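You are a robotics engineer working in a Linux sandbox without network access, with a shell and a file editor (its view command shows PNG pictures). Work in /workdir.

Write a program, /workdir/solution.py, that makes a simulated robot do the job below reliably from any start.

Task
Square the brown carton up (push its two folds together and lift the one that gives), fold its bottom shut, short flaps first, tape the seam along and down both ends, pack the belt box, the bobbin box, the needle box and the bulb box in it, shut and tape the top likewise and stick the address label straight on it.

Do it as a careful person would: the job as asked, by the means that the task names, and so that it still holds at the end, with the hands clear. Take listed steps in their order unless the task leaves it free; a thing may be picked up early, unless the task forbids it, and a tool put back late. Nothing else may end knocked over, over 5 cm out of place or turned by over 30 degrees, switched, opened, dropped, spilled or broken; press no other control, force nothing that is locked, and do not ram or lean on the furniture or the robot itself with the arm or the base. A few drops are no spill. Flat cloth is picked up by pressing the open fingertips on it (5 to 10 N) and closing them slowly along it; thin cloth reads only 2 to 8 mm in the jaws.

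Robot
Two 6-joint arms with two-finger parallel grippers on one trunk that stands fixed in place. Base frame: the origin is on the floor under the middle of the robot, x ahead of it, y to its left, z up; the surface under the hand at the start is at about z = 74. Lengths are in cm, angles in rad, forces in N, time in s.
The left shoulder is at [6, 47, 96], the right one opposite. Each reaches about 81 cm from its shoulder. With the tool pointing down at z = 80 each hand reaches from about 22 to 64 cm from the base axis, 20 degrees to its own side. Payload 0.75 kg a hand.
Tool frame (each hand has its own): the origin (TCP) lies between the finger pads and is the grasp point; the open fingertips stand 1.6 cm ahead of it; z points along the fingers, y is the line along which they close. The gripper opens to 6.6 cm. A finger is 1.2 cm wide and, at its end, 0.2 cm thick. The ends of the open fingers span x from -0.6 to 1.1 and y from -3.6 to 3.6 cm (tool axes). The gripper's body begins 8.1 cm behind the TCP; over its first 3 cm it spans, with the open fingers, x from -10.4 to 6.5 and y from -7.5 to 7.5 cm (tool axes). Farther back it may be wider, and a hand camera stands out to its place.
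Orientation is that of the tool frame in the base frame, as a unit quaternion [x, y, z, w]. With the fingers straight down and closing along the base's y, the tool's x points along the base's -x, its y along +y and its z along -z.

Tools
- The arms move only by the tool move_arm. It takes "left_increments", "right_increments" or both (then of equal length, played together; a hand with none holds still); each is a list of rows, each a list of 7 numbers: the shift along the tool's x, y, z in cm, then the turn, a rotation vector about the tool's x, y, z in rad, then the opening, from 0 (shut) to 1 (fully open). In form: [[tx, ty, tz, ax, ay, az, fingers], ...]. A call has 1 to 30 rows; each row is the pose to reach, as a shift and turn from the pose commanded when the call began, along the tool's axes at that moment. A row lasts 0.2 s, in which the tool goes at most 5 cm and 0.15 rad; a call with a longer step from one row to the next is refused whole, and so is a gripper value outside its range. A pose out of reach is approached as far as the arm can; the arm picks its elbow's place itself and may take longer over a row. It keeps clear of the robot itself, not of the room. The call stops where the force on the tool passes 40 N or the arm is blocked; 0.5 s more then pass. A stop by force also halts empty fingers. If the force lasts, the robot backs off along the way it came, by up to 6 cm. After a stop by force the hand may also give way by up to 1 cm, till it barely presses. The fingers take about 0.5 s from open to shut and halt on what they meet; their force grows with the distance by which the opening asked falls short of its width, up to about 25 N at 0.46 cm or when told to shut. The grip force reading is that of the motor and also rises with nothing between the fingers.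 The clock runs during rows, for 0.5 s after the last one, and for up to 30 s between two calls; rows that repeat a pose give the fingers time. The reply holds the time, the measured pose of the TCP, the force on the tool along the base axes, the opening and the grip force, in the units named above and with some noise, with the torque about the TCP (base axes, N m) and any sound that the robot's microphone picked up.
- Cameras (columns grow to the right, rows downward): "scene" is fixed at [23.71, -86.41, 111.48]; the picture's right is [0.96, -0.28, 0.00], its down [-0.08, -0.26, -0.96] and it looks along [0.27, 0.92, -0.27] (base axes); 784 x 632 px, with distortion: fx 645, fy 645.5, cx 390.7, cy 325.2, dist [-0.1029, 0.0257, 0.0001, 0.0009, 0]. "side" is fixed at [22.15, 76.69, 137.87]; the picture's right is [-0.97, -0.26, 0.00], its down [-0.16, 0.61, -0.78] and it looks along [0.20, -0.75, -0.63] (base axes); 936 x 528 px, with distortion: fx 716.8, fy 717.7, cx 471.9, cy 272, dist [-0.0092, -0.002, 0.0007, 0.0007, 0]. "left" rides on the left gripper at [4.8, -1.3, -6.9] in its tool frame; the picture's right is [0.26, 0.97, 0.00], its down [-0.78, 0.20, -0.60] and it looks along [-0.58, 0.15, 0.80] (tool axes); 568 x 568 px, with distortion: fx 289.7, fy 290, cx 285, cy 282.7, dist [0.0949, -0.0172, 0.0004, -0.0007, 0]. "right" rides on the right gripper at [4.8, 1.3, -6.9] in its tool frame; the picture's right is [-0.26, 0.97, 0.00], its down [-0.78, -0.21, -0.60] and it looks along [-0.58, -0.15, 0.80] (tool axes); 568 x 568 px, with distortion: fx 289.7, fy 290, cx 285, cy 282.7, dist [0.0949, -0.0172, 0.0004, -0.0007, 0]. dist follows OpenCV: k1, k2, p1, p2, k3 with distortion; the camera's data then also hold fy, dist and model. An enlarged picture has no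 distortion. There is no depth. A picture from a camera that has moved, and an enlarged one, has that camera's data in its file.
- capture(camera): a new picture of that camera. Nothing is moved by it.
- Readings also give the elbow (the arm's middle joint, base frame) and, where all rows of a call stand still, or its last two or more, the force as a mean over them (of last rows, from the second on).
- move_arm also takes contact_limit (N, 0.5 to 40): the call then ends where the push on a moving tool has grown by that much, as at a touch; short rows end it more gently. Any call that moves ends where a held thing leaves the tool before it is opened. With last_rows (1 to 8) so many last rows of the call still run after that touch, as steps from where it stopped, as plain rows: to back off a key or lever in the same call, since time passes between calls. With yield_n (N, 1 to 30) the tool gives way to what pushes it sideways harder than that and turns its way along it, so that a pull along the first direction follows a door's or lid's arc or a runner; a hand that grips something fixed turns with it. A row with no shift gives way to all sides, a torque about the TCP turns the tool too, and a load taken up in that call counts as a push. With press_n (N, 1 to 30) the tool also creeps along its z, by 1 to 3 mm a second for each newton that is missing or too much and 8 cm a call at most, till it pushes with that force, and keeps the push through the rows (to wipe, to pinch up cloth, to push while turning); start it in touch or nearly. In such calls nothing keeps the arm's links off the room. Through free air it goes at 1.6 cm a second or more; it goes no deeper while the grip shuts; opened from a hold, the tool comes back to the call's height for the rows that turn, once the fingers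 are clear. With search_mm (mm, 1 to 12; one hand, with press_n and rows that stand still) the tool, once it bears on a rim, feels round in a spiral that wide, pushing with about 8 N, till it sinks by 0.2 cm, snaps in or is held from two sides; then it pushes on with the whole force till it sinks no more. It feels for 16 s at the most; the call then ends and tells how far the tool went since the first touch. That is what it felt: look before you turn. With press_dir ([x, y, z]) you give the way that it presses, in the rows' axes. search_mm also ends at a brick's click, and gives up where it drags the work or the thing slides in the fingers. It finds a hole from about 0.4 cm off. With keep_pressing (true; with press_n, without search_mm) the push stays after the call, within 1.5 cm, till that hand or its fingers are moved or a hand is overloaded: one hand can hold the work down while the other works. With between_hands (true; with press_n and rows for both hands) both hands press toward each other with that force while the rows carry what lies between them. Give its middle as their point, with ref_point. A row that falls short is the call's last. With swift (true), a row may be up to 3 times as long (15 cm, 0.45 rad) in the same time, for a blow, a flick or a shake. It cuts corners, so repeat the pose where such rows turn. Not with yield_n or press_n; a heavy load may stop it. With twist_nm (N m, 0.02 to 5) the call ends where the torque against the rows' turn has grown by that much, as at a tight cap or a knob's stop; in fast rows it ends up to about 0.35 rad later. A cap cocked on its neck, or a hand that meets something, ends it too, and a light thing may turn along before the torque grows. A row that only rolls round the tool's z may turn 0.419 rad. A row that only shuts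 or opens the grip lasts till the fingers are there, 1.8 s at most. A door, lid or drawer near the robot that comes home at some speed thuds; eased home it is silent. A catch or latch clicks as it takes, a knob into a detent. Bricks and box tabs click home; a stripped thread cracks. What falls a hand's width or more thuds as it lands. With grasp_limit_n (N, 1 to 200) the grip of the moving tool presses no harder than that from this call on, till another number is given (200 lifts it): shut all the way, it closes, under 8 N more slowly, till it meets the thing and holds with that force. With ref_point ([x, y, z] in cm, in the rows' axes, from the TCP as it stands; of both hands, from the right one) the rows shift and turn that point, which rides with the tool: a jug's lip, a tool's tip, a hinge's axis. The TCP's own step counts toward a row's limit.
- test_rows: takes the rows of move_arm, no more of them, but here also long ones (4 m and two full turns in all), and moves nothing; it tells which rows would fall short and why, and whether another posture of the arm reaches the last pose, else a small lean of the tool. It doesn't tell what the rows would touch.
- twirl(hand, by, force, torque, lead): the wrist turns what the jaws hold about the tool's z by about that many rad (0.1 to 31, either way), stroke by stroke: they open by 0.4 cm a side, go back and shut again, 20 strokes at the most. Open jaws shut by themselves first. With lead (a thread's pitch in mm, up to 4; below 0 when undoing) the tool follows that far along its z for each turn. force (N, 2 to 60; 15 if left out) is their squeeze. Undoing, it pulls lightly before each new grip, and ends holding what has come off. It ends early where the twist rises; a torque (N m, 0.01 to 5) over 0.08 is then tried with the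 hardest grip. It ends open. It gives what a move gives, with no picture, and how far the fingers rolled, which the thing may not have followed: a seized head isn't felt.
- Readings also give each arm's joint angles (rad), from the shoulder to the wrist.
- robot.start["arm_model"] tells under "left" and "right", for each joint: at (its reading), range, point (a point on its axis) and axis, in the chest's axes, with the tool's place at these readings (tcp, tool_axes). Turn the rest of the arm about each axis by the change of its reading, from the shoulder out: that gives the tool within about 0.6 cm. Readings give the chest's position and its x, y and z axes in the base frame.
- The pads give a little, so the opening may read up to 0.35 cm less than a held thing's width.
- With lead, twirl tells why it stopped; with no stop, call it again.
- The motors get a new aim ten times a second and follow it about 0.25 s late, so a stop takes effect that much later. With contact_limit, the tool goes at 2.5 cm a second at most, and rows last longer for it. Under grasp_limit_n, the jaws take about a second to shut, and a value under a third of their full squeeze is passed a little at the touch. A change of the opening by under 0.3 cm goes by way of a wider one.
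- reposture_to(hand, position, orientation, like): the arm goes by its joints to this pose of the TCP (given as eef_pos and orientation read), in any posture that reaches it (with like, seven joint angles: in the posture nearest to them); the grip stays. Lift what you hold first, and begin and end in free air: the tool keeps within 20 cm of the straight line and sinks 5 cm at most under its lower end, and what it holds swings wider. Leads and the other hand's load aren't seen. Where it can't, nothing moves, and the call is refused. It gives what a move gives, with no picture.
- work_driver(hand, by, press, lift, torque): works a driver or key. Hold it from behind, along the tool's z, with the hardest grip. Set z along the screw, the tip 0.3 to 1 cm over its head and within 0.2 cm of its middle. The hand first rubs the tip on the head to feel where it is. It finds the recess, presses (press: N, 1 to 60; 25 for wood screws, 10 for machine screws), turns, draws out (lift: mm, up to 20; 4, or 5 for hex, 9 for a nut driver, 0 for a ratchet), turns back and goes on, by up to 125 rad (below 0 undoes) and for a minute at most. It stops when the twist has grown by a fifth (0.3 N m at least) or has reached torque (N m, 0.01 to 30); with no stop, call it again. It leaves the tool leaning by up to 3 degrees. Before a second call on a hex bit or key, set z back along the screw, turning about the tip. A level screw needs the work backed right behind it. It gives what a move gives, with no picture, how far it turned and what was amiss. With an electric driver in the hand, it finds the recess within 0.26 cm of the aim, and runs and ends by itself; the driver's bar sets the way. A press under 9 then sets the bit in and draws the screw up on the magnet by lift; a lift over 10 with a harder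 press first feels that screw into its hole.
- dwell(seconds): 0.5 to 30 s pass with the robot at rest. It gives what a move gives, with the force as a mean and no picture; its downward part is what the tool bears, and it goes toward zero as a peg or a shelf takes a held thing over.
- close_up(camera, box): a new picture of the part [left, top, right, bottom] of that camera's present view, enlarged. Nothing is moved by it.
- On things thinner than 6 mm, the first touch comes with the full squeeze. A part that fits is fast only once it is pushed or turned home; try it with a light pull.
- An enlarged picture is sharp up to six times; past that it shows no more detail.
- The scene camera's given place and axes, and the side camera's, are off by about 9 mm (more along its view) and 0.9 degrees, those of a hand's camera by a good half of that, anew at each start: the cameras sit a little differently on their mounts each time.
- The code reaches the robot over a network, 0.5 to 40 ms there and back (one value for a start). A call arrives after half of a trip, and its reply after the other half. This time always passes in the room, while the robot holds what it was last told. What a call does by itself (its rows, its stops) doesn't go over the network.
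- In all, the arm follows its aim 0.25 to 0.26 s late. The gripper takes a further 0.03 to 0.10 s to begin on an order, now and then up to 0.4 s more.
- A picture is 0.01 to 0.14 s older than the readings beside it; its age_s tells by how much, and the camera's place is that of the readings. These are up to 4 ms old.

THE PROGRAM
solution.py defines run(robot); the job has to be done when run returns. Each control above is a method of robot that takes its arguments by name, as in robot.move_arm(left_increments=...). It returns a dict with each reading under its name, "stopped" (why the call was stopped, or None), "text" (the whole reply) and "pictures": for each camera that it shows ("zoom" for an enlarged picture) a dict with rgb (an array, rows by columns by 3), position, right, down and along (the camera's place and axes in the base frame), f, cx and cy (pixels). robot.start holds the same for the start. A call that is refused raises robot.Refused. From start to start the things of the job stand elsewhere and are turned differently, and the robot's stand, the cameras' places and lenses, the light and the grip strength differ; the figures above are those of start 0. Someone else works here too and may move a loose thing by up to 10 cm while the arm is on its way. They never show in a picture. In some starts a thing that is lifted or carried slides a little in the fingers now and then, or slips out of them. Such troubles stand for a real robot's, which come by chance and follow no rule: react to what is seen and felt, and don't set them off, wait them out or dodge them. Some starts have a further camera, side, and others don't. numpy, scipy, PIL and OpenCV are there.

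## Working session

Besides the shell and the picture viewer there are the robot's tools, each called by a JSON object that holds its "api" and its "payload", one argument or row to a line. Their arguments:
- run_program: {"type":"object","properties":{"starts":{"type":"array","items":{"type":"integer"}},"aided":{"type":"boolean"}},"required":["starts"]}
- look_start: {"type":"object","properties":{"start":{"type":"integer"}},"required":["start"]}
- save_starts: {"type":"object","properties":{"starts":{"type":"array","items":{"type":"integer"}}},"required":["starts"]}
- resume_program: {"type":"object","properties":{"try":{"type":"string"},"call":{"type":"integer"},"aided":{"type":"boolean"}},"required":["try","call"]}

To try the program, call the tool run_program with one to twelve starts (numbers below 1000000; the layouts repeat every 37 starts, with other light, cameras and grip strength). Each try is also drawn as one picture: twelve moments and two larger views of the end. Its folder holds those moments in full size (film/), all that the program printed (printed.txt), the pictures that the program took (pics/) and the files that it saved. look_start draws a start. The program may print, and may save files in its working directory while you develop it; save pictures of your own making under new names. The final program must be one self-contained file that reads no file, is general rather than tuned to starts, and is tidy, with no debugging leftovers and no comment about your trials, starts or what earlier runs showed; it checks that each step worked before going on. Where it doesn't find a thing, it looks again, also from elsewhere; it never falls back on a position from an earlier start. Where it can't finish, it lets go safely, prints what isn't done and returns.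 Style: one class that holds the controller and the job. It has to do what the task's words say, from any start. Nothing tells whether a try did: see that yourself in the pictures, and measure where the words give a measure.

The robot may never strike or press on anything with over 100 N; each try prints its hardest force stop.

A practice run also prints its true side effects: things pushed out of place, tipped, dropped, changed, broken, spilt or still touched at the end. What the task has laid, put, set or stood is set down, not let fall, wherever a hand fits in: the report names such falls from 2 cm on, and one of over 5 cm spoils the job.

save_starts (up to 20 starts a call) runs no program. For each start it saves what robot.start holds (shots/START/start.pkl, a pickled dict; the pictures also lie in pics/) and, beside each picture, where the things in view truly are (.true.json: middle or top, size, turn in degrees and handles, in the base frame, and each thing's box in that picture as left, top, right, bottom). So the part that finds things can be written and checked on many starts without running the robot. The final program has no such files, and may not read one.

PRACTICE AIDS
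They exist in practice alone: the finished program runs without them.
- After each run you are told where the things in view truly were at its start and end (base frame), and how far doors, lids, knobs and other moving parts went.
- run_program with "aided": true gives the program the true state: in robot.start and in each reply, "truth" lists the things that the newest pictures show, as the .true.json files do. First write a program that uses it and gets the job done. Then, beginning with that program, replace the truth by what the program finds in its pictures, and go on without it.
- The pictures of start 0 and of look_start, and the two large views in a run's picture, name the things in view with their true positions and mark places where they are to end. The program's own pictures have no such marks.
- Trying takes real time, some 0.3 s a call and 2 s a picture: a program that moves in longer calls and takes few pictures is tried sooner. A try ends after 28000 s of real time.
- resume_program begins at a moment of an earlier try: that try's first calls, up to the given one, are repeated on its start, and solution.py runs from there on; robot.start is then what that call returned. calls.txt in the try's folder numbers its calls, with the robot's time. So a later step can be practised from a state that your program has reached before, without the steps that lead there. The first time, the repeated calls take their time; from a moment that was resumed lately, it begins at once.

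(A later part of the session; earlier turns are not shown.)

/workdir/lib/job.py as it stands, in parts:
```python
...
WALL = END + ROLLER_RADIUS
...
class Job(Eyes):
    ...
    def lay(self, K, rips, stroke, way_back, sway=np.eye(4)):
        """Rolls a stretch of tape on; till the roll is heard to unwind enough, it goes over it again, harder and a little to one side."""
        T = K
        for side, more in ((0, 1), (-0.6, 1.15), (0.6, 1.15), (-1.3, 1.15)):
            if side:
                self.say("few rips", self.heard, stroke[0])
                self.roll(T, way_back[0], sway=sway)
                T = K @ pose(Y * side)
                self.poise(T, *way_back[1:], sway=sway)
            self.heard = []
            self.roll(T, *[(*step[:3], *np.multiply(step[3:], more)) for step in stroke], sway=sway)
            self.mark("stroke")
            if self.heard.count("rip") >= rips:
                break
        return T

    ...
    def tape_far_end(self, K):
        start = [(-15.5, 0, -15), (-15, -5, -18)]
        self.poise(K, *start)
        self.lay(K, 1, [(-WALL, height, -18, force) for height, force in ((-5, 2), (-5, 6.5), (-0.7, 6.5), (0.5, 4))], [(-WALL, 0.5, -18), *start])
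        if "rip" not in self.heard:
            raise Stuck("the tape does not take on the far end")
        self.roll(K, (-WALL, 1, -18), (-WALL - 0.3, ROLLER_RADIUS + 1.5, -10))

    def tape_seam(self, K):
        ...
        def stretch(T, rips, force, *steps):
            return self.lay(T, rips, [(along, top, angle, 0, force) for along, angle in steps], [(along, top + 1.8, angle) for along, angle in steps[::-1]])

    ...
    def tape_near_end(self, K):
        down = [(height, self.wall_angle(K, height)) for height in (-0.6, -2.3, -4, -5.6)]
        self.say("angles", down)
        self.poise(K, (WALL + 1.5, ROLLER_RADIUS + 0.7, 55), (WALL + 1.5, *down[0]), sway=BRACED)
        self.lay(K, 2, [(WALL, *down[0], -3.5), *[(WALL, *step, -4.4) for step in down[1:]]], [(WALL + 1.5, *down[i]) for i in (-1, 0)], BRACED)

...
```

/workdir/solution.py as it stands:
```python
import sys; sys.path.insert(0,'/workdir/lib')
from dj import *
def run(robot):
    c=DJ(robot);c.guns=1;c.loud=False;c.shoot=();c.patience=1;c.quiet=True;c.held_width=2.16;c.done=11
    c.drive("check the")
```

```bash
cd /workdir; python - <<'EOF'
p='lib/job.py';s=open(p).read()
s=s.replace('''        """Rolls a stretch of tape on; till the roll is heard to unwind enough, it goes over it again, harder and a little to one side."""
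        T = K
''','''        """Rolls a stretch of tape on; till the roll is heard to unwind so often (at first, and later), it goes over it again to one side."""
        T = K
''')
s=s.replace('''            if self.heard.count("rip") >= rips:
                break''','''            if self.heard.count("rip") >= rips[side != 0]:
                break''')
s=s.replace('self.lay(K, 1, [(-WALL, height','self.lay(K, (1, 1), [(-WALL, height')
s=s.replace('return self.lay(T, rips, [(along','return self.lay(T, (rips, rips), [(along')
s=s.replace('self.lay(K, 2, [(WALL','self.lay(K, (2, 1), [(WALL')
open(p,'w').write(s)
EOF
cat build.py; cat lib/core.py
```

```text
"""Merges lib/core.py, see.py and job.py into one tidy file: python build.py [out]"""
import ast,re,sys
DEV={'mark','say','boxes','save','trouble','sketch'}
HEAD='''"""Squares a flat carton up, shuts and tapes its bottom, packs four boxes in it, shuts and tapes its top and labels it.

Poses are 4 x 4 matrices in the base frame; lengths are in cm and the angles of shapes and ways in degrees. Things are
found by fitting their outlines to the camera pictures. The soft arms push by being aimed past what they touch.
"""
import re
from collections import Counter
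from contextlib import suppress
from functools import partial

import cv2
import numpy as np
from scipy.ndimage import binary_fill_holes, map_coordinates
from scipy.spatial.transform import Rotation
'''
consts,funcs,attrs,inits,methods=[],[],[],[],[]
for name in('core','see','job'):
    src=open(f'/workdir/lib/{name}.py').read();tree=ast.parse(src);drop=set()
    for n in ast.walk(tree):
        if isinstance(n,ast.Expr) and isinstance(n.value,ast.Call) and isinstance(n.value.func,ast.Attribute) and isinstance(n.value.func.value,ast.Name):
            f=n.value.func
            if (f.value.id=='self' and f.attr in DEV) or f.value.id=='TRACE': drop|=set(range(n.lineno,n.end_lineno+1))
        if isinstance(n,ast.FunctionDef) and n.name in DEV: drop|=set(range(n.lineno,n.end_lineno+1))
    L=src.split('\n');text=lambda a,b:'\n'.join(L[i-1] for i in range(a,b+1) if i not in drop)
    top=[];end=0
    for n in tree.body:
        if isinstance(n,ast.ClassDef):
            if n.name!='Stuck':
                first=n.body[0]
                if isinstance(first,ast.FunctionDef) and first.name=='__init__':
                    inits.append(re.sub(r' *super\(\).__init__.*\n','',text(first.lineno+1,first.end_lineno)));start=first.end_lineno+1
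                else: start=first.lineno
                methods.append(text(start,n.end_lineno).strip('\n'))
        elif not isinstance(n,(ast.Import,ast.ImportFrom)) and not L[n.lineno-1].startswith('TRACE'):
            chunk=text(end+1,n.end_lineno).strip('\n')
            top.append((isinstance(n,ast.FunctionDef),chunk))
        end=n.end_lineno
    funcs.append(top)
out=HEAD
for top in funcs:
    before=True
    for isdef,chunk in top:
        out+=('\n\n' if isdef or before else '')+chunk+'\n';before=isdef
out=out.replace(HEAD+'\n\n',HEAD+'\n')
out+='\n\nclass Packer:\n    """Moves the arms, finds the things and does the job."""\n\n    def __init__(self, robot):\n'+'\n'.join(inits)+'\n\n'+'\n\n'.join(methods)
out+='\n\n\ndef run(robot):\n    Packer(robot).work()\n'
out=out.replace('Stuck','RuntimeError')
compile(out,'solution.py','exec')
open(sys.argv[1] if len(sys.argv)>1 else '/workdir/solution.py','w').write(out);print(len(out.split('\n')),'lines, widest',max(map(len,out.split('\n'))))
import re
from contextlib import suppress

import numpy as np
import cv2
from scipy.optimize import least_squares
from scipy.spatial.transform import Rotation

LEFT, RIGHT = HANDS = ("left", "right")
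X, Y, Z = np.eye(3)
TABLE = 74.0
JOINTS = [0, 1, 3, 4, 5, 6]
UPPER_ARM, FOREARM, HAND_LENGTH, ELBOW_OFFSET = 30.594, 30.0, 19.975, 0.1974
TOOL_IN_WRIST = np.array([[0.0, 0, 1], [0, 1, 0], [-1, 0, 0]])
JOINT_FRICTION = np.array([4.0, 9.5, 8.5, 3.0, 3.0, 6.0]) / 1000
JOINT_SAG = np.array([0.0, 3.5, 2.8, 7.0, 0.7, -2.5]) / 1000
JOINT_STIFFNESS = np.array([70.0, 190, 160, 40, 55, 20])
MOST_GIVE = 5.1
TIP = 1.6
FULL_GAP = 6.6
FINGER_POINTS = 24
rad = np.radians


class Stuck(Exception):
    pass


def unit(v):
    v = np.asarray(v, float)
    return v / np.linalg.norm(v)


def rot(v):
    return Rotation.from_rotvec(v).as_matrix()


def rotvec(R):
    return Rotation.from_matrix(R).as_rotvec()


def pose(p, R=None):
    T = np.eye(4)
    T[:3, 3] = p
    if R is not None:
        T[:3, :3] = R
    return T


def inv(T):
    return pose(-T[:3, :3].T @ T[:3, 3], T[:3, :3].T)


def apply(T, points):
    return np.asarray(points, float) @ T[:3, :3].T + T[:3, 3]


def shift(T, d):
    return pose(T[:3, 3] + d, T[:3, :3])


def turn_about(T, point, v):
    R = rot(v)
    return pose(point - R @ point, R) @ T


def axes(z, y):
    z = unit(z)
    y = unit(y - z * (z @ y))
    return np.c_[np.cross(y, z), y, z]


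def blend(A, B, s):
    return pose(A[:3, 3] + (B[:3, 3] - A[:3, 3]) * s, A[:3, :3] @ rot(rotvec(A[:3, :3].T @ B[:3, :3]) * s))


def subdivided(way, parts):
    way, s = np.array(way), np.arange(parts)[:, None, None] / parts
    poses = np.r_[(way[:-1, None] * (1 - s) + way[1:, None] * s).reshape(-1, 4, 4), way[-1:]]
    u, _, v = np.linalg.svd(poses[:, :3, :3])
    poses[:, :3, :3] = u @ v
    return poses


def span(A, B, distance, angle):
    """How far two poses are apart, in units of a distance or an angle, whichever is more."""
    return max(np.linalg.norm(B[:3, 3] - A[:3, 3]) / distance, np.linalg.norm(rotvec(A[:3, :3].T @ B[:3, :3])) / angle)


def camera_pose(picture):
    return pose(picture["position"], Rotation.from_matrix(np.c_[picture["right"], picture["down"], picture["along"]]).as_matrix())


def tip(p, R, side=0.0):
    """The tool pose that has the fingertips' middle, or a point `side` cm off it along y, at p."""
    return pose(np.asarray(p, float) - TIP * R[:, 2] - side * R[:, 1], R)


def spin(axis, angles):
    """Rotation matrices about a coordinate axis, one for each angle."""
    R = np.zeros(np.shape(angles) + (3, 3))
    i, j = (axis + 1) % 3, (axis + 2) % 3
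    R[..., axis, axis] = 1
    R[..., i, i] = R[..., j, j] = np.cos(angles)
    R[..., j, i] = np.sin(angles)
    R[..., i, j] = -R[..., j, i]
    return R


def block(centre, size, R=None):
    return pose(centre, R), np.asarray(size, float) / 2


def grid(xs, ys, zs, radius=0.0):
    return [(x, y, z, radius) for x in xs for y in ys for z in zs]


def hand_spheres(opening):
    """Points with radii that outline the gripper, in the tool frame."""
    gap = opening * FULL_GAP / 2
    spheres = []
    for back in (0.0, 1.5, 3.0, 5.0, 6.7):
        wide, inner, outer = 0.6 + 0.32 * back, gap + 0.1 * back, gap + 0.2 + 0.38 * back
        spheres += grid((-wide, wide), (-outer, -inner, inner, outer), (TIP - back,))
    spheres += grid((-2.5, 1.5), np.linspace(-7.5, 7.5, 7), (-7.1, -9.9))
    spheres += grid((4.0, 6.2), (-2.4, 0.0, 2.4), (-6.7, -8.9))
    spheres += grid((-11.0, -8.5, -6.0), (-2.7, 0.0, 2.7), (-9.1, -13.7))
    spheres += grid((0.0,), (0.0,), (-12.0, -15.0, -18.0, -20.0), 3.4)
    return np.array(spheres)


def block_distances(points, solids):
    """How far points are from each of some blocks, along the first axis of the result."""
    T, half = (np.array(part) for part in zip(*solids))
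    d = np.abs((points.reshape(-1, 3) - T[:, None, :3, 3]) @ T[:, :3, :3]) - half[:, None]
    return (np.sqrt((np.maximum(d, 0) ** 2).sum(2)) + np.minimum(d.max(2), 0)).reshape(len(T), *points.shape[:-1])


class Arms:
    def __init__(self, robot):
        self.robot = robot
        self.last = robot.start
        chest = np.array(robot.start["chest position"])
        model = robot.start["arm_model"]
        self.shoulder = {h: chest + model[h]["point"][1] for h in HANDS}
        self.sense = {h: np.sign(model[h]["axis"][0][2]) for h in HANDS}
        self.limits = np.array(model[LEFT]["range"])[JOINTS] + [0.02, -0.02]
        self.limits[4] = 0.2, 2.0
        self.limits[2, 0] = 0.4
        self.offset = {h: np.zeros(6) for h in HANDS}
        self.opening = {h: 1.0 for h in HANDS}
        self.load = {h: np.zeros((0, 4)) for h in HANDS}
        self.commanded, self.aim, self.drift, self.bias = {}, {}, {}, {}
        for h in HANDS:
            self.resync(h)
        self.mount = {h: inv(self.commanded[h]) @ camera_pose(robot.start["pictures"][h]) for h in HANDS}
        self.solids = {"table": block([70, 0, TABLE - 5], [94, 300, 10]),
                       "platform": block([-10, 0, 73.5], [57, 130, 20])}
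        self.rng = np.random.default_rng(0)
        self.heard = []

    # ---- kinematics

    def chain(self, h, q):
        """Elbow, wrist, tool position and tool axes for joint angles q (any leading shape)."""
        q, s = np.asarray(q, float), self.sense[h]
        waist = spin(2, s * q[..., 0])
        elbow = self.shoulder[h] + UPPER_ARM * (waist @ spin(1, q[..., 1] + ELBOW_OFFSET))[..., 2]
        fore = waist @ spin(1, q[..., 1] + q[..., 2] - np.pi / 2)
        wrist = elbow + FOREARM * fore[..., 0]
        R = fore @ spin(0, s * q[..., 3]) @ spin(1, q[..., 4]) @ spin(0, s * q[..., 5]) @ TOOL_IN_WRIST
        return elbow, wrist, wrist + HAND_LENGTH * R[..., 2], R

    def fk(self, h, q):
        return pose(*self.chain(h, q)[2:])

    def ik(self, h, T):
        """The joint angles that put the tool at the poses T, with the wrist bent forward; NaN where it is too far."""
        s, T = self.sense[h], np.asarray(T)
        x, y, z = np.moveaxis(T[..., :3, 3] - HAND_LENGTH * T[..., :3, 2] - self.shoulder[h], -1, 0)
        d = np.sqrt(x * x + y * y + z * z)
        d = np.where((d > 12) & (d < UPPER_ARM + FOREARM - 0.2), d, np.nan)
        q0 = s * np.arctan2(y, x)
        upper = np.arctan2(np.hypot(x, y), z) - np.arccos((UPPER_ARM ** 2 + d * d - FOREARM ** 2) / (2 * UPPER_ARM * d))
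        bend = np.arccos((d * d - UPPER_ARM ** 2 - FOREARM ** 2) / (2 * UPPER_ARM * FOREARM))
        M = np.swapaxes(spin(2, s * q0) @ spin(1, upper + bend - np.pi / 2), -1, -2) @ T[..., :3, :3] @ TOOL_IN_WRIST.T
        Q = np.stack([q0, upper - ELBOW_OFFSET, bend + ELBOW_OFFSET, s * np.arctan2(M[..., 1, 0], -M[..., 2, 0]),
                      np.arccos(np.clip(M[..., 0, 0], -1, 1)), s * np.arctan2(M[..., 0, 1], M[..., 0, 2])], -1)
        return (Q - self.offset[h] + np.pi) % (2 * np.pi) - np.pi + self.offset[h]

    def leeway(self, h, Q):
        """How far joint angles stay from their limits and from the stretched arm; negative if they are out of reach."""
        Q = Q - self.offset[h]
        return np.nan_to_num(np.minimum(Q - self.limits[:, 0], self.limits[:, 1] - Q).min(-1), nan=-1.0)

    def postures(self, h, T):
        q = self.ik(h, T)
        return [q] if self.leeway(h, q) > 0 else []

    def follow(self, h, poses, q=None, jump=0.7):
        """Joint angles along closely spaced poses, starting from q; None if the arm cannot follow them."""
        Q = self.ik(h, poses)
        if self.leeway(h, Q).min() > 0 and np.abs(np.diff(Q, axis=0, prepend=[Q[0] if q is None else q])).max() <= jump:
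            return Q
        return None

    def loaded(self, h, T, force, point=(0, 0, TIP)):
        """The pose to aim at so that the soft arm, held at T by what it touches, pushes with this force at a tool point."""
        q = self.ik(h, T)
        if self.leeway(h, q) <= 0:
            raise Stuck(f"a pose is out of the {h} hand's reach")
        p, R = self.chain(h, q + np.r_[np.eye(6) * 1e-4, np.zeros((1, 6))])[2:]
        lever = p + R @ np.array(point, float)
        give = (lever[:6] - lever[6]) / 1e-2 @ force / JOINT_STIFFNESS
        return self.fk(h, q + give / max(np.linalg.norm(give @ (p[:6] - p[6])) / 1e-4 / MOST_GIVE, 1))

    def within_reach(self, h, T, point):
        """The pose T, turned about a point just so far that the arm is not stretched."""
        wrist = T[:3, 3] - HAND_LENGTH * T[:3, 2]
        axis = unit(np.cross(wrist - point, self.shoulder[h] - wrist))
        return self.best([turn_about(T, point, axis * rad(a)) for a in range(13)], lambda T: self.leeway(h, self.ik(h, T)), enough=0.25)[0]

    def read_pose(self, h):
        return pose(self.last[h + "_eef_pos"], Rotation.from_quat(self.last[h + "_orientation"]).as_matrix())

    def joints(self, h):
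        coarse, fine = np.array(self.last[h + "_joint angles"])[JOINTS], self.ik(h, self.read_pose(h))
        return (fine if np.abs(fine - coarse).max() < 0.03 else coarse) + self.offset[h]

    def at(self, h):
        return self.fk(h, self.joints(h))

    def goal(self, h):
        return self.fk(h, self.aim[h])

    def tip_at(self, h, side=0.0):
        return apply(self.at(h), [0, side, TIP])

    def gap(self, h):
        return self.last[h + "_finger_gap"]

    def resync(self, h):
        self.commanded[h], self.aim[h] = self.read_pose(h), self.joints(h)
        self.drift[h], self.bias[h] = np.zeros(6), np.zeros(6)

    # ---- clearance

    def body(self, h, Q, opening=None, load=None):
        """Centres (poses x points x 3) and radii of the spheres that outline an arm and its load."""
        elbow, wrist, p, R = self.chain(h, np.atleast_2d(Q))
        spheres = np.r_[hand_spheres(self.opening[h] if opening is None else opening), self.load[h] if load is None else load]
        hand = p[:, None] + np.einsum("nij,kj->nki", R, spheres[:, :3])
        along = np.linspace(0, 0.85, 6)[None, :, None]
        arm = elbow[:, None] * (1 - along) + wrist[:, None] * along
        return np.concatenate([hand, arm], 1), np.r_[spheres[:, 3], np.full(6, 3.4)]

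    def gaps(self, h, Q, ignore=(), opening=None, touch=(), solids=None, load=None):
        """The least distances to the solids and to the other arm, for each row of joint angles; the fingers may `touch` some."""
        points, radii = self.body(h, Q, opening, load)
        solids = {name: solid for name, solid in (solids or self.solids).items() if not name.startswith(ignore)}
        distances = block_distances(points, solids.values()) - radii
        gaps = {name: d[:, FINGER_POINTS * name.startswith(touch):].min(1) for name, d in zip(solids, distances)}
        if "arm" not in ignore:
            there, sizes = self.body(HANDS[h == LEFT], self.aim[HANDS[h == LEFT]])
            d2 = (points ** 2).sum(2)[:, :, None] + (there ** 2).sum(2)[:, None] - 2 * points @ there.transpose(0, 2, 1)
            gaps["arm"] = (np.sqrt(np.maximum(d2, 0)) - radii[:, None] - sizes).min((1, 2)) - 1.0
        return gaps

    def clearance(self, h, Q, ignore=(), **options):
        return np.min(list(self.gaps(h, Q, ignore, **options).values()), 0)

    def rate(self, h, way, ignore=("arm",), **options):
        """How roomy a way through some poses is, in cm; nearness to the joints' limits counts like nearness to a solid."""
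        Q = self.ik(h, subdivided(way, 4))
        leeway = self.leeway(h, Q).min()
        if leeway <= 0.03 or np.abs(np.diff(Q, axis=0)).max(initial=0) > 0.5:
            return -99.0
        return min(8 * leeway, self.clearance(h, Q[::4], ignore, **options).min())

    def best(self, options, *ratings, enough=1.5):
        """The option whose worst rating is highest, and that rating; of those with enough, the first."""
        choice, highest = None, -np.inf
        for option in options:
            worst = enough
            for rating in ratings:
                if worst > highest:
                    worst = min(worst, rating(option))
            if worst > highest:
                choice, highest = option, worst
            if highest >= enough:
                break
        return choice, highest

    def plan(self, h, target, margin=2.0, ignore=()):
        """A path by the joints from the present aim to the target angles that keeps clear of everything."""
        start = self.aim[h]
        weights = np.array([55, 55, 40, 18, 22, 12.0])
        ends = self.clearance(h, [start, target], ignore)
        if ends[1] < -1.6:
            raise Stuck(f"there is no room for the {h} hand")

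        def line(a, b):
            return np.linspace(a, b, int(np.linalg.norm((b - a) * weights) / 1.5) + 2)

        def free(a, b):
            Q = line(a, b)
            need = np.full(len(Q), margin)
            for end, gap in zip((start, target), ends):
                need = np.minimum(need, gap - 0.15 + 0.15 * np.linalg.norm((Q - end) * weights, axis=1))
            return np.all(self.clearance(h, Q, ignore) >= need)

        def raised(q):
            T, options = self.fk(h, q), [[]]
            for d in (Z * 6, -T[:3, 2] * 6 + Z * 2, Z * 14, -T[:3, 2] * 8 + Z * 12, Z * 24 - X * 4):
                path = self.follow(h, [shift(T, d * s) for s in (0.25, 0.5, 0.75, 1)], q)
                if path is not None and free(q, path[-1]):
                    options.append([path[-1]])
            return options

        def length(nodes):
            return np.linalg.norm(np.diff(nodes, axis=0) * weights, axis=1).sum()

        if free(start, target):
            return [target]
        routes = [([start] + a, b + [target]) for a in raised(start) for b in raised(target)]
        for head, tail in sorted(routes, key=lambda r: length(r[0] + r[1])):
            if free(head[-1], tail[0]):
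                return head[1:] + tail
        for attempt in range(250):
            head, tail = routes[self.rng.integers(len(routes))]
            via = (head[-1] + tail[0]) / 2 + self.rng.normal(size=6) * [0.3, 0.3, 0.3, 0.5, 0.5, 0.7] * (0.5 + attempt / 300)
            via = np.clip(via - [0, 0.2, 0, 0, 0, 0], *self.limits.T)
            if self.clearance(h, via, ignore)[0] > margin and free(head[-1], via) and free(via, tail[0]):
                return head[1:] + [via] + tail
        if margin > 0.3:
            return self.plan(h, target, margin - 1, ignore)
        raise Stuck(f"no free way for the {h} hand")

    # ---- motion

    def call(self, name, **arguments):
        reply = getattr(self.robot, name)(**arguments)
        if "left_eef_pos" in reply:
            self.last = reply
            self.heard += [sound for line in re.findall(r"heard: (.*)", reply["text"]) for sound in line.split(", ")]
        return reply

    def motor_pose(self, h, q):
        """The pose to command so that the soft, rubbing joints come to the true angles q."""
        self.drift[h] = np.clip(self.drift[h] + (q - self.aim[h]) / 0.002, -1, 1)
        self.aim[h] = q
        return self.fk(h, q - self.offset[h] + JOINT_FRICTION * self.drift[h] - JOINT_SAG + self.bias[h])

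    def play(self, paths, hold=0, **options):
        """Runs rows of true joint angles, for one hand or both."""
        rows = [{h: self.commanded[h] for h in paths}]
        for i in range(max(len(Q) for Q in paths.values()) + hold):
            before, after = rows[-1], {h: self.motor_pose(h, Q[min(i, len(Q) - 1)]) for h, Q in paths.items()}
            parts = int(max(span(before[h], after[h], 4.9, 0.147) for h in paths)) + 1
            rows += [{h: blend(before[h], after[h], (k + 1) / parts) for h in paths} for k in range(parts)]
        for chunk in np.array_split(rows[1:], np.ceil((len(rows) - 1) / 30)):
            steps = {h: [inv(self.commanded[h]) @ row[h] for row in chunk] for h in paths}
            reply = self.call("move_arm", **options, **{
                h + "_increments": [[*map(float, S[:3, 3]), *map(float, rotvec(S[:3, :3])), float(self.opening[h])] for S in steps[h]]
                for h in paths})
            self.commanded.update(chunk[-1])
            if reply["stopped"]:
                for h in paths:
                    self.resync(h)
                raise Stuck(f"a move was stopped ({reply['stopped']})")
            for h in paths:
                if f"{h} hand out of reach" in reply["text"]:
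                    self.anchor(h)

    def anchor(self, h):
        """After a row has fallen short, gives the robot a pose to hold that is known here too."""
        for T in (self.commanded[h], self.read_pose(h)):
            with suppress(self.robot.Refused):
                self.call("reposture_to", hand=h, position=T[:3, 3].tolist(), orientation=Rotation.from_matrix(T[:3, :3]).as_quat().tolist(),
                          like=list(self.last[h + "_joint angles"]))
                if T is self.commanded[h]:
                    return
                break
        self.resync(h)
        raise Stuck(f"the {h} arm cannot take a pose")

    def settle(self, *hands, within=0.15):
        """Takes out what is left of the tracking error of hands that stand in free air."""
        for attempt in range(3):
            astray = [h for h in hands if span(self.at(h), self.goal(h), within, 0.02) > 1]
            if not astray:
                return
            for h in astray:
                error = np.clip(self.aim[h] - self.joints(h), -0.04, 0.04)
                moves = np.abs(error) > 0.0015
                self.bias[h] = self.bias[h] + error * moves * np.where(error * self.drift[h] < 0, 0.5, 1.0)
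                self.drift[h] = np.where(moves, np.sign(error), self.drift[h])
            self.play({h: [self.aim[h]] for h in astray})

    def creep(self, h, *poses):
        """Goes on in short steps, each corrected by the tracking error of the one before."""
        for T in poses:
            self.bias[h] = self.bias[h] + np.clip(self.aim[h] - self.joints(h), -0.02, 0.02)
            self.move(**{h: T}, speed=3)

    def move(self, left=None, right=None, speed=8.0, turn=0.6, hold=0, grip=None, **options):
        """Moves the tools on straight lines through true poses; lists for both hands keep in step."""
        ways = {h: list(way) if isinstance(way, list) else [way] for h, way in zip(HANDS, (left, right)) if way is not None}
        for h, opening in (grip or {}).items():
            self.opening[h] = opening
            ways.setdefault(h, [self.goal(h)])
        legs = max(len(way) for way in ways.values())
        ways = {h: [self.goal(h)] + way + way[-1:] * (legs - len(way)) for h, way in ways.items()}
        rows = np.max([[span(a, b, speed, turn) / 0.2 for a, b in zip(way, way[1:])] for way in ways.values()], 0)
        marks = np.r_[0, np.cumsum(rows + 1e-6)]
        times = np.interp(np.linspace(0, marks[-1], int(np.ceil(marks[-1])) + 1)[1:], marks, np.arange(legs + 1))
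        for refinement in range(4):
            paths = {h: self.follow(h, [blend(way[i], way[i + 1], t - i) for t in times for i in [min(int(t), legs - 1)]], self.aim[h], 2.0)
                     for h, way in ways.items()}
            if any(Q is None for Q in paths.values()):
                raise Stuck("a hand cannot follow its way")
            jumps = np.max([np.abs(np.diff(np.r_[[self.aim[h]], Q], axis=0)).max(1) for h, Q in paths.items()], 0) > 0.3
            if not jumps.any():
                break
            times = np.sort(np.r_[times, ((np.r_[0, times[:-1]] + times) / 2)[jumps]])
        else:
            raise Stuck("a hand's way twists its wrist")
        self.play(paths, hold, **options)

    def travel(self, h, target, opening=None, margin=2.0, ignore=(), pace=1.0):
        """Goes through free air to a pose or to joint angles."""
        if np.shape(target) == (4, 4):
            options = self.postures(h, target)
            if not options:
                raise Stuck(f"a pose is out of the {h} hand's reach")
            target = min(options, key=lambda q: np.abs(q - self.aim[h]).sum())
        if opening is not None:
            self.opening[h] = opening
        nodes = [self.aim[h]] + self.plan(h, target, margin, ignore)
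        self.bias[h] = self.bias[h] * 0.5
        Q = np.concatenate([np.linspace(a, b, 60) for a, b in zip(nodes, nodes[1:])])
        p, R = self.chain(h, Q)[2:]
        turned = np.linalg.norm(rotvec(R[:-1].transpose(0, 2, 1) @ R[1:]), axis=1)
        cost = np.max([np.linalg.norm(np.diff(p, axis=0), axis=1) / 4.0, turned / 0.135, np.abs(np.diff(Q, axis=0)).max(1) / 0.2], 0)
        marks = np.r_[0, np.cumsum(cost / pace + 1e-9)]
        times = np.linspace(0, marks[-1], int(np.ceil(marks[-1])) + 1)[1:]
        self.play({h: np.array([np.interp(times, marks, column) for column in Q.T]).T})
```

```bash
cd /workdir; cat lib/see.py
```

```text
from core import *
from scipy.ndimage import binary_fill_holes, map_coordinates

SHORT, LONG = 0, 1
OWN = {LEFT: 1, RIGHT: -1}
HALF = np.array([11.17, 7.67])
HINGE = (4.7, 5.1)
FLAP, BOARD, SLOT = 7.5, 0.35, 0.75
FLAT = 2.0
LABEL, LABEL_HEIGHT = np.array([11.4, 7.6]), 81.5
GUN_HEIGHT = 76.9
TRAY_FLOOR = 74.4
# colour, size and place on the tray
BOXES = {"belt box": ("green", (11, 5, 3), (10, 0)), "bobbin box": ("blue", (9.5, 4.5, 2.8), (1.5, -0.5)),
         "needle box": ("red", (7, 4, 2.4), (-8.5, 4.25)), "bulb box": ("yellow", (6.8, 3.4, 3.4), (-8.5, -4.25))}
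# the hue's middle and half width in degrees, and the saturations at which a colour begins, prevails and is full
COLOURS = {"brown": (31, 15, 0.12, 0.2, 0.38), "red": (0, 16, 0.32, 0.42, 0.52), "green": (145, 35, 0.15, 0.25, 0.35),
           "blue": (218, 22, 0.26, 0.36, 0.46), "yellow": (48, 10, 0.45, 0.55, 0.65), "orange": (30, 14, 0.43, 0.53, 0.63)}
CUBE = np.array([(x, y, z) for x in (-1, 1) for y in (-1, 1) for z in (-1, 1)], float)
CUBE_EDGES = np.array([(i, j) for i in range(8) for j in range(i) if np.abs(CUBE[i] - CUBE[j]).sum() == 2])


def frame(xy, azimuth, z=0.0):
    return pose([xy[0], xy[1], z], rot(Z * rad(azimuth)))


def heading(T):
    return np.degrees(np.arctan2(T[1, 0], T[0, 0]))


def lean(azimuth, pitch, roll=0):
    """Tool axes that point toward an azimuth, pitch degrees below level; the housing is on top at roll 0."""
    return rot(Z * rad(azimuth)) @ rot(Y * rad(pitch + 90)) @ rot(Z * rad(roll))


def placed(T, solids):
    return {name: (T @ place, half) for name, (place, half) in solids.items()}


def corners(solids):
    return np.array([apply(T, CUBE * half) for T, half in solids.values()])


def disc(name, centre, radius, height):
    size = [2 * radius * np.cos(np.pi / 16), 2 * radius * np.sin(np.pi / 16), height]
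    return {f"{name} {k}": block(centre, size, rot(Z * np.pi * k / 8)) for k in range(8)}


def carton_parts(upper=(0, 0), lower=0, skew=90):
    """Walls and flaps as blocks, about the sleeve's middle: x runs along the long walls and z toward the upper flaps.
    upper holds the angles of the short and the long ones, or of all four; the lower ones are straight at 0 and shut at 90."""
    d, h = 7.5 * np.cos(rad(skew)), 7.5 * np.sin(rad(skew))
    ring = np.array([[11 + d, -h, 0], [11 - d, h, 0], [-11 - d, h, 0], [-11 + d, -h, 0]])
    parts = {}
    for i, (a, b) in enumerate(zip(ring, np.roll(ring, -1, 0))):
        kind, width = i % 2, np.linalg.norm(b - a)
        out = np.cross(b - a, Z) / width
        middle = (a + b + out * BOARD) / 2
        parts[f"carton wall {i}"] = block(middle, [width, BOARD, 2 * HINGE[kind]], axes(Z, out))
        for part, up, f in (("flap", Z, rad(upper[i % len(upper)])), ("foot", -Z, rad(lower))):
            along = up * np.cos(f) - out * np.sin(f)
            parts[f"carton {part} {i}"] = block(middle + up * HINGE[kind] + along * FLAP / 2, [width - SLOT, BOARD, FLAP],
                                                axes(along, out * np.cos(f) + up * np.sin(f)))
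    return parts


def lying(skew):
    """The sleeve's frame where the carton lies on a long wall, from that wall's middle with x toward the top flaps."""
    return pose([0, -7.5 * np.cos(rad(skew)), TABLE + BOARD + 7.5 * np.sin(rad(skew))], np.c_[Y, Z, X])


def lying_carton(skew=FLAT, tilt=0):
    """tilt lifts the whole carton about its left fold."""
    return placed(turn_about(lying(skew), np.array([0, 11, TABLE]), -X * rad(tilt)), carton_parts(skew=skew))


def standing_carton(skew=90, upper=(0, 0), lower=0):
    """About the sleeve's middle; below a skew of 90 the sharp corners are at +x, +y and opposite."""
    return carton_parts(upper, lower, 180 - skew)


def box_shape(name):
    size = BOXES[name][1]
    return {name: block([0, 0, TRAY_FLOOR + size[2] / 2 + 0.05], np.array(size) - 0.2)}


GUN_RED = {"gun handle": block([-9, 0, 0.15], [12.75, 1.8, 3]), **disc("gun core", [3.4, 2.65, 2.62], 3.71, 0.1)}
GUN_SOLIDS = {"gun handle": block([-9, 0, -0.5], [13, 2.4, 4.4]), **disc("gun roll", [3.4, 2.65, 0], 5.5, 5.8),
              "gun head": block([11.5, -1.4, 0], [7.5, 6.5, 5.8])}
GUN_BODY = {"gun handle": block([-9, 0, 0.05], [12.8, 1.95, 2.9]), **disc("gun roll", [3.4, 2.65, 0.15], 5.25, 4.85),
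            "gun roller": block([13.9, -3.4, 0.1], [2.2, 2.2, 4.8]), "gun tape": block([10.45, 0.65, 0.1], [10.5, 0.05, 4.8], rot(Z * rad(-62.2)))}
FEEDER = {"feeder": block([2.4, 0, 77.7], [11, 11, 7.4])}
LABEL_SHAPE = {"label": block([0, 0, LABEL_HEIGHT], [*LABEL, 0.02])}


def project(view, points, T=None):
    T = view["pose"] if T is None else T
    p = (np.asarray(points, float) - T[:3, 3]) @ T[:3, :3]
    return p[..., :2] / np.maximum(p[..., 2:], 0.5) * view["focal"] + view["centre"]


def silhouette(view, bodies, T=None):
    """The mask that convex bodies, given by their corners, cover in a view."""
    mask = np.zeros(view["rgb"].shape[:2], np.uint8)
    for body in bodies:
        outline = np.round(np.clip(project(view, body, T), -3e4, 3e4) * 16).astype(np.int32)
        cv2.fillConvexPoly(mask, cv2.convexHull(outline), 1, shift=4)
    return mask


def sample(image, uv, outside=0.0, order=1):
    return map_coordinates(image, [uv[..., 1], uv[..., 0]], order=order, cval=outside, output=np.float32)


def colour_map(view, colour):
    """How much each pixel looks like a colour, from 0 to 1."""
    if colour not in view:
        rgb = cv2.GaussianBlur(view["rgb"].astype(np.float32) / view["grey"], (0, 0), 0.8)
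        hue, saturation, value = cv2.split(cv2.cvtColor(rgb, cv2.COLOR_RGB2HSV))
        if colour == "white":
            likeness = np.clip((rgb.min(2) - 0.7) / 0.6, 0, 1)
        elif colour == "red or orange":
            likeness = np.minimum(colour_map(view, "red") + colour_map(view, "orange"), 1)
        else:
            middle, width, *levels = COLOURS[colour]
            likeness = (np.clip((width - np.abs((hue - middle + 180) % 360 - 180)) / 6 + 0.5, 0, 1)
                        * np.interp(saturation * value / (value + 0.04), levels, (0, 0.5, 1)).astype(np.float32))
        if colour != "brown":
            solid = binary_fill_holes(cv2.morphologyEx(likeness, cv2.MORPH_CLOSE, np.ones((3, 3))) > 0.7)
            likeness = np.maximum(likeness, cv2.erode(solid.astype(np.uint8), np.ones((3, 3))))
        view[colour] = (likeness * ~view["hidden"]).astype(np.float32)
    return view[colour]


def outline_matches(view, bodies, colour, reach, T=None):
    """Points on the outline of blocks, as edge and share along it, with the nearest border of the colour and its normal."""
    ends = project(view, bodies, T)[:, CUBE_EDGES].reshape(-1, 2, 2)
    lengths = np.linalg.norm(ends[:, 1] - ends[:, 0], axis=1)
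    counts = np.minimum((lengths + 3) // 7, 30).astype(int)
    edge = np.repeat(np.arange(len(ends)), counts)
    share = (np.arange(len(edge)) - np.repeat(np.cumsum(counts) - counts, counts) + 0.5) / counts[edge]
    along = (ends[:, 1] - ends[:, 0])[edge]
    uv, normal = ends[edge, 0] + along * share[:, None], along[:, ::-1] * [1, -1] / lengths[edge, None]
    mask = cv2.morphologyEx(silhouette(view, bodies, T), cv2.MORPH_CLOSE, np.ones((7, 7), np.uint8))
    side = sample(mask, uv - normal * 1.6, 1, 0) - sample(mask, uv + normal * 1.6, 1, 0)
    keep = (side != 0) & (sample(view["hidden"], uv, 1, 0) == 0)
    edge, share, uv, normal = edge[keep], share[keep], uv[keep], normal[keep] * side[keep, None]
    steps = np.arange(-reach - 2, reach + 2.1, 0.5)
    rays = uv[:, None] + normal[:, None] * steps[:, None]
    profile, blind = sample(colour_map(view, colour), rays), sample(view["hidden"], rays, 1, 0)
    fall = (profile[:, :-8] - profile[:, 8:]) * (1 - np.maximum(blind[:, :-8], blind[:, 8:]))
    best = (fall * (1 - 0.3 * np.abs(steps[4:-4]) / reach)).argmax(1)
    near = np.maximum(fall - 0.2, 0) * (np.abs(np.arange(fall.shape[1]) - best[:, None]) <= 6)
    found = fall[np.arange(len(best)), best] > 0.4
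    border = uv + normal * (near @ steps[4:-4] / (near.sum(1) + 1e-9))[:, None]
    return edge[found], share[found], border[found], normal[found], len(found)


def fit_outline(views, shape, guess, spread, colour, cameras=None, reaches=(30, 16, 8, 4)):
    """Adjusts numbers till the outline of shape(numbers) lies on the colour's border in all views.
    A view may name its own "colour" and the "part" of the blocks that has it.
    Gives the numbers and, for each view, how many outline points agree and how many were in sight."""
    x = guess = np.array(guess, float)
    cameras = cameras or (lambda x: [view["pose"] for view in views])
    for reach in reaches:
        bodies = corners(shape(x))
        matches = [outline_matches(view, bodies[:view.get("part")], view.get("colour", colour), reach, T) for view, T in zip(views, cameras(x))]

        def misses(x):
            ends = corners(shape(x))[:, CUBE_EDGES].reshape(-1, 2, 3)
            return [((project(view, ends[edge, 0] + (ends[edge, 1] - ends[edge, 0]) * share[:, None], T) - border) * normal).sum(1)
                    for view, T, (edge, share, border, normal, _) in zip(views, cameras(x), matches)]

        miss = np.concatenate(misses(x))
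        slope = np.array([(np.concatenate(misses(x + d)) - miss) / 1e-3 for d in np.diag(spread) * 1e-3]).T
        step, scale = np.zeros(len(x)), reach / 4
        for attempt in range(8):
            weight = 1 / (1 + ((miss + slope @ step) / (scale * max(4 - attempt, 1))) ** 2) / (3 * scale) ** 2
            step = -np.linalg.solve((slope.T * weight) @ slope + np.eye(len(x)), (slope.T * weight) @ miss + (x - guess) / spread)
        x = x + step * spread
    return x, np.array([((np.abs(miss) < 3.5).sum(), match[4]) for miss, match in zip(misses(x), matches)])


def likely_places(views, solids, colour, guess, leeway, count=3):
    """The places (x, y, azimuth) within a leeway of the guess where a shape covers most of the colour."""
    bodies = corners(solids)
    middles = bodies.mean(1, keepdims=True)
    points = np.concatenate([middles + (bodies - middles) * s for s in (0.45, 0.85)], 1).reshape(-1, 3)
    points = np.unique(points.round(), axis=0) if len(points) > 100 else points
    size = np.ptp(points[:, :2], axis=0).max()
    steps = np.array([size / 16 + 0.4, size / 16 + 0.4, 4 + 80 / size])
    places = np.stack(np.meshgrid(*[g + np.arange(-(r // d), r // d + 1) * d for g, r, d in zip(guess, leeway, steps)]), -1).reshape(-1, 3)
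    spots = points @ spin(2, -rad(places[:, 2])) + (places * [1, 1, 0])[:, None]
    scores = sum(sample((colour_map(view, colour) - 0.5) * ~view["hidden"], project(view, spots), 0, 0).sum(1) for view in views)
    best = []
    for place in places[np.argsort(-scores)[:400]]:
        if len(best) < count and all(np.abs((place - other) / steps).max() > 2.5 for other in best):
            best.append(place)
    return best


def locate(views, shape, colour, guess, leeway, least=0.55):
    """Where a thing stands on the table: x, y, azimuth and the further numbers that its shape takes; None if it is not seen."""
    def solids(x):
        return placed(frame(x[:2], x[2]), shape(*x[3:]))

    fits = [fit_outline(views, solids, [*place, *guess[3:]], [2, 2, 8, *leeway[3:]], colour, reaches=(40, 24, 14, 8, 5))
            for place in [guess[:3], *likely_places(views, shape(*guess[3:]), colour, guess[:3], leeway[:3])]]
    TRACE.append((colour, fits))
    fits = [(x, agree, seen) for x, tally in fits for agree, seen in [tally.sum(0)] if agree > max(least * seen, 12)]
    if not fits:
        return None
    cover = 0
    for view in views:
        masks = np.array([silhouette(view, corners(solids(x))) & ~view["hidden"] for x, _, _ in fits])
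        cover += (masks * (2 * colour_map(view, colour) - 1)).sum((1, 2)) / (masks.sum((1, 2)).max() + 300)
    TRACE.append(cover)
    return max((fit for fit, share in zip(fits, cover) if share > cover.max() - 0.25), key=lambda fit: 2 * fit[1] - fit[2])[0]


TRACE = []


class Eyes(Arms):
    def __init__(self, robot):
        super().__init__(robot)
        self.grey, self.places = {}, {}
        self.scene_error = np.eye(4)

    # ---- seeing

    def develop(self, camera, picture):
        """A picture without distortion, with its camera's pose and the parts that the robot hides."""
        focal, centre = np.array([picture["f"], picture.get("fy", picture["f"])]), np.array([picture["cx"], picture["cy"]])
        lens = np.array([[focal[0], 0, centre[0]], [0, focal[1], centre[1]], [0, 0, 1]]), np.array(picture.get("dist", np.zeros(5)), float)
        view = {"camera": camera, "rgb": cv2.undistort(picture["rgb"], *lens), "focal": focal, "centre": centre}
        hidden = (cv2.undistort(np.full(picture["rgb"].shape[:2], 255, np.uint8), *lens) < 255).astype(np.uint8)
        if camera in HANDS:
            view["joints"] = self.joints(camera) - self.offset[camera]
            view["pose"] = self.at(camera) @ self.mount[camera]
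            points = hand_spheres(self.gap(camera) / FULL_GAP)[:40, :3]
            fingers = points[0::4].tolist() + points[1::4].tolist(), points[2::4].tolist() + points[3::4].tolist()
            hidden |= cv2.dilate(silhouette(view, fingers, self.mount[camera]), cv2.getStructuringElement(cv2.MORPH_ELLIPSE, (31, 31)))
        else:
            view["pose"] = self.scene_error @ camera_pose(picture)
        for h in set(HANDS) - {camera}:
            hand, (elbow, wrist) = self.body(h, self.joints(h))[0][0], self.chain(h, self.joints(h))[:2]
            limbs = [np.r_[a + CUBE * 3.2, b + CUBE * 3.2] for a, b in ((self.shoulder[h], elbow), (elbow, wrist), (wrist, hand[98]))]
            limbs += [np.concatenate([part + d for d in CUBE * 0.5]) for part in (hand[:40], hand[40:80], hand[80:98])]
            hidden |= silhouette(view, [limb for limb in limbs if apply(inv(view["pose"]), limb)[:, 2].min() > 1])
        view["hidden"] = cv2.dilate(hidden, np.ones((5, 5), np.uint8)) > 0
        if camera not in self.grey:
            spots = project(view, np.array(grid(np.arange(29, 62, 1.5), np.arange(-50, 45, 1.5), (TABLE,)))[:, :3]).round().astype(int)
            spots = spots[sample(view["hidden"], spots, 1, 0) == 0]
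            seen = view["rgb"][spots[:, 1], spots[:, 0]].astype(np.float32)
            seen = seen[(np.ptp(seen, axis=1) < 0.24 * seen.max(1)) & (seen.max(1) > 70)]
            if len(seen) > 40:
                self.grey[camera] = np.median(seen, 0)
        view["grey"] = self.grey.get(camera, np.full(3, 150, np.float32))
        return view

    def look(self, camera):
        return self.develop(camera, self.call("capture", camera=camera)["pictures"][camera])

    def vantages(self, h, target, distance, count=1500, pitch=35):
        """Free postures from which a hand's camera sees a point from about that far, beside its fingers."""
        pitch, azimuth, roll, tilt, reach = self.rng.uniform([pitch, 0, 0, 14, 0.85], [90, 360, 360, 24, 1.2], (count, 5)).T
        R = spin(2, rad(azimuth)) @ spin(1, rad(pitch + 90)) @ spin(2, rad(roll))
        eyes = np.tile(np.eye(4), (count, 1, 1))
        eyes[:, :3, 3], eyes[:, :3, :3] = target - R[:, :, 2] * (reach * distance)[:, None], R @ spin(0, -rad(tilt))
        Q = self.ik(h, eyes @ inv(self.mount[h]))
        Q = Q[self.leeway(h, Q) > 0.15]
        return Q[self.clearance(h, Q, opening=1) > 3] if len(Q) else Q

    def look_from(self, h, target, distance=28, besides=(), facing=Z):
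        """A picture of a point from the nearest vantage that faces it well and is not close to one of the earlier views."""
        Q = self.vantages(h, np.asarray(target, float), distance, 4000, 10 + 25 * facing[2])
        if not len(Q):
            return self.look("scene")
        p, R = self.chain(h, Q)[2:]
        eyes = p + R @ self.mount[h][:3, 3]
        crowding = sum(np.maximum(15 - np.linalg.norm(eyes - view["pose"][:3, 3], axis=1), 0) for view in besides)
        slant = np.maximum(0.6 - (eyes - target) @ facing / np.linalg.norm(eyes - target, axis=1), 0)
        self.travel(h, Q[np.argmin(np.abs(Q - self.aim[h]).sum(1) + crowding + 40 * slant)], opening=1)
        return self.look(h)

    def find(self, name, h, shape, colour, guess, leeway, views, least=0.55):
        """Locates a thing in the given views; where that fails, the hand looks for it from elsewhere."""
        views, h = list(views), HANDS[h == LEFT] if len(self.load[h]) else h
        for attempt in range(4):
            x = locate(views[-3:] if attempt else views, shape, colour, guess, leeway, least)
            if x is not None:
                self.places[name] = x
                return x
            leeway = [max(leeway[0], 12), max(leeway[1], 12), max(leeway[2], 30), *leeway[3:]]
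            views += [self.look("scene"), self.look_from(h, [*guess[:2], TABLE + 4], 34, views)]
        raise Stuck(f"the {name} was not found")

    def park(self, h):
        self.travel(h, tip([33, 36 * OWN[h], 103], lean(-25 * OWN[h], 70)), opening=None if len(self.load[h]) else 1)

    def calibration_views(self, h, target, count=10):
        Q = self.vantages(h, target, 33, 4000)
        chosen, weights = [self.aim[h]], np.array([2, 2, 2, 1, 1, 0.6])
        for k in range(count):
            chosen.append(Q[np.argmax(np.min([np.linalg.norm((Q - q) * weights, axis=1) for q in chosen], 0))])
        views, chosen = [], chosen[1:]
        while chosen:
            with suppress(Stuck):
                self.travel(h, chosen.pop(int(np.argmin([np.abs(q - self.aim[h]).sum() for q in chosen]))))
            views.append(self.look(h))
        self.park(h)
        return views

    def calibrate(self):
        """Finds the joints' and the cameras' errors from many views of the flat carton, and gives those views."""
        scene = self.look("scene")
        rough = likely_places([scene], lying_carton(), "brown", (45, 0, 0), (14, 22, 25))[0]
        target = apply(frame(rough[:2], rough[2]), [0, -7.5, TABLE + 1])
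        self.solids["unseen"] = block([52, 0, TABLE], [56, 150, 18])
        self.solids["card"] = block([rough[0] + 32, rough[1] + 5, TABLE], [32, 56, 56])
        for h in HANDS:
            self.park(h)
        for attempt in range(3):
            before = self.look("scene")
            views = [view for h in HANDS for view in self.calibration_views(h, target)] + [self.look("scene")]

            def mounts(x):
                return {camera: T @ pose(e[:3], rot(e[3:])) for (camera, T), e in zip(given.items(), x[3:21].reshape(3, 6))}

            def cameras(x):
                mount, offset = mounts(x), dict(zip(HANDS, x[21:].reshape(2, 6)))
                return [self.fk(h, view["joints"] + offset[h]) @ mount[h] if h in HANDS else mount[h] for view in views for h in [view["camera"]]]

            given = {LEFT: self.mount[LEFT], RIGHT: self.mount[RIGHT], "scene": scene["pose"]}
            rough = likely_places(views, lying_carton(), "brown", rough, (13, 13, 15))[0]
            spread = np.r_[3, 3, 5, np.tile(np.r_[0.35, 0.35, 0.6, rad([0.5] * 3)], 2), 0.7, 0.7, 1.2, rad([0.9] * 3),
                           np.tile(rad([1.2, 1, 1, 2, 3, 3]), 2)]
            x, tally = fit_outline(views, lambda x: placed(frame(x[:2], x[2]), lying_carton()), np.r_[rough, np.zeros(30)], spread,
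                                   "brown", cameras, (45, 30, 30, 16, 8, 4, 4))
            TRACE.append(("calibration", x, tally))
            if np.mean(tally[:, 0] > 0.6 * tally[:, 1]) > 0.85:
                break
        else:
            raise Stuck("the flat carton could not be measured")
        for view, T in zip(views, cameras(x)):
            view["pose"] = T
        self.mount, self.offset = mounts(x), dict(zip(HANDS, x[21:].reshape(2, 6)))
        self.scene_error = self.mount.pop("scene") @ inv(given["scene"])
        for h in HANDS:
            self.aim[h] = self.aim[h] + self.offset[h]
        self.places["carton"] = np.r_[x[:3], FLAT]
        return views

    def forget(self, prefix):
        self.solids = {name: solid for name, solid in self.solids.items() if not name.startswith(prefix)}

    def note(self, prefix, T, solids):
        self.forget(prefix)
        self.solids.update(placed(T, solids))

    def find_box(self, name, views, guess, leeway):
        x = self.find(name, LEFT, lambda: box_shape(name), BOXES[name][0], guess, leeway, views)
        self.note(name, frame(x[:2], x[2]), box_shape(name))
        return frame(x[:2], x[2], TRAY_FLOOR + BOXES[name][1][2] / 2)

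    def find_gun(self, views, guess, leeway):
        x = self.find("tape gun", RIGHT, lambda: placed(pose(Z * GUN_HEIGHT), GUN_RED), "red", guess, leeway, views)
        G = frame(x[:2], x[2], GUN_HEIGHT)
        self.note("gun", G, GUN_SOLIDS)
        return G

    def find_label(self, views, guess, leeway):
        x = self.find("address label", RIGHT, lambda: LABEL_SHAPE, "white", guess, leeway, views)
        self.note("feeder", frame(x[:2], x[2]), {**FEEDER, "feeder's label": LABEL_SHAPE["label"]})
        return frame(x[:2], x[2], LABEL_HEIGHT)

    def table_edge(self, views, x, y):
        """How far ahead the light table top begins, before the flat carton at x, y."""
        xs = np.arange(x - 14, 17, -0.5)
        spots = np.array(grid(xs, y + np.arange(-30, 20, 2), (TABLE,)))[:, :3]
        light = [np.where(sample(view["hidden"], uv, 1, 0) == 0, sample(view["rgb"][..., 1], uv, 0, 0) / view["grey"][1], np.nan).reshape(len(xs), -1)
                 for view in views for uv in [project(view, spots)]]
        return np.max(xs[np.nanmedian(np.concatenate(light, 1), 1) < 0.6], initial=17)

    def survey(self):
        """Finds everything on the table and notes it as solids."""
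        views = self.calibrate()
        x, y, azimuth = self.places["carton"][:3]
        self.solids["card"] = block([x + 42, y + 6, TABLE], [32, 44, 56])
        self.edge = self.table_edge(views, x, y)

        def sights(h, target):
            nearest = sorted((view for view in views if not sample(view["hidden"], project(view, [target]), 1, 0)[0]),
                             key=lambda view: np.linalg.norm(view["pose"][:3, 3] - target))
            return nearest[:3] + [self.look_from(h, target, 34), views[-1]]

        seen = sights(LEFT, np.array([x - 1, y + 27, TABLE + 3]))
        boxes = np.array([self.find_box(name, seen, (x - 1, y + 27, 0), (22, 16, 90))[:2, 3] for name in BOXES]) @ [1, 1j]
        places = np.array([place for _, _, place in BOXES.values()]) @ [1, 1j]
        trays = [(boxes[i] - places[i] * turn / abs(turn), turn / abs(turn))
                 for i in range(4) for j in range(i) for turn in [(boxes[i] - boxes[j]) / (places[i] - places[j])]]
        centre, turn = min(trays, key=lambda tray: np.abs(tray[0] + tray[1] * places - boxes).sum())
        self.solids["tray"] = block([centre.real, centre.imag, TABLE], [30.5, 20.5, 2.6], rot(Z * np.angle(turn)))
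        self.park(LEFT)
        self.find_gun(sights(RIGHT, np.array([x - 2, y - 42, TABLE + 3])), (x - 2, y - 44, 0), (14, 16, 40))
        self.find_label(sights(RIGHT, np.array([x + 21, y - 27, LABEL_HEIGHT])), (x + 21, y - 27, 0), (12, 14, 35))
        self.forget("unseen")
        self.note("carton", frame((x, y), azimuth), lying_carton())
```

```bash
cd /workdir; cat > tmp/lint.py <<'EOF'
import ast,sys,re
src=open(sys.argv[1]).read();t=ast.parse(src)
for f in ast.walk(t):
    if isinstance(f,ast.FunctionDef):
        st={n.id for n in ast.walk(f) if isinstance(n,ast.Name) and isinstance(n.ctx,ast.Store)}|{a.arg for a in f.args.args}
        ld={n.id for n in ast.walk(f) if isinstance(n,ast.Name) and isinstance(n.ctx,ast.Load)}
        u=st-ld-{'_','attempt','self','refinement'}
        if u: print(f.name,f.lineno,'unused',u)
        if len(re.findall(r'\b'+f.name+r'\b',src))<2 and f.name not in('run','__init__'): print('never called',f.name)
for n in t.body:
    if isinstance(n,ast.Assign):
        for x in ast.walk(n):
            if isinstance(x,ast.Name) and isinstance(x.ctx,ast.Store) and len(re.findall(r'\b'+x.id+r'\b',src))<2: print('const',x.id)
for a in set(re.findall(r'self\.(\w+)',src)):
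    if len(re.findall(r'\.'+a+r'\b',src))<2 and 'def '+a not in src: print('attr',a)
print([i+1 for i,l in enumerate(src.split('\n')) if len(l)>150])
EOF
python build.py tmp/built.py; python tmp/lint.py tmp/built.py
```

```text
1906 lines, widest 170
calibration_views 860 unused {'k'}
calibrate 873 unused {'before'}
pin_ledge 1164 unused {'ledge'}
stand_up 1267 unused {'room'}
square_up 1308 unused {'room'}
work_place 1381 unused {'room'}
take_gun 1436 unused {'ways'}
sight_gun 1471 unused {'tally'}
sight_turn 1682 unused {'tally'}
turn_over 1690 unused {'room'}
box_grips 1748 unused {'length', 'width'}
box_ways 1759 unused {'length'}
pack_box 1769 unused {'height'}
choose 1775 unused {'h'}
[1148, 1252, 1263, 1314, 1315, 1318, 1339, 1384, 1398, 1536, 1544, 1583, 1701, 1861]
```

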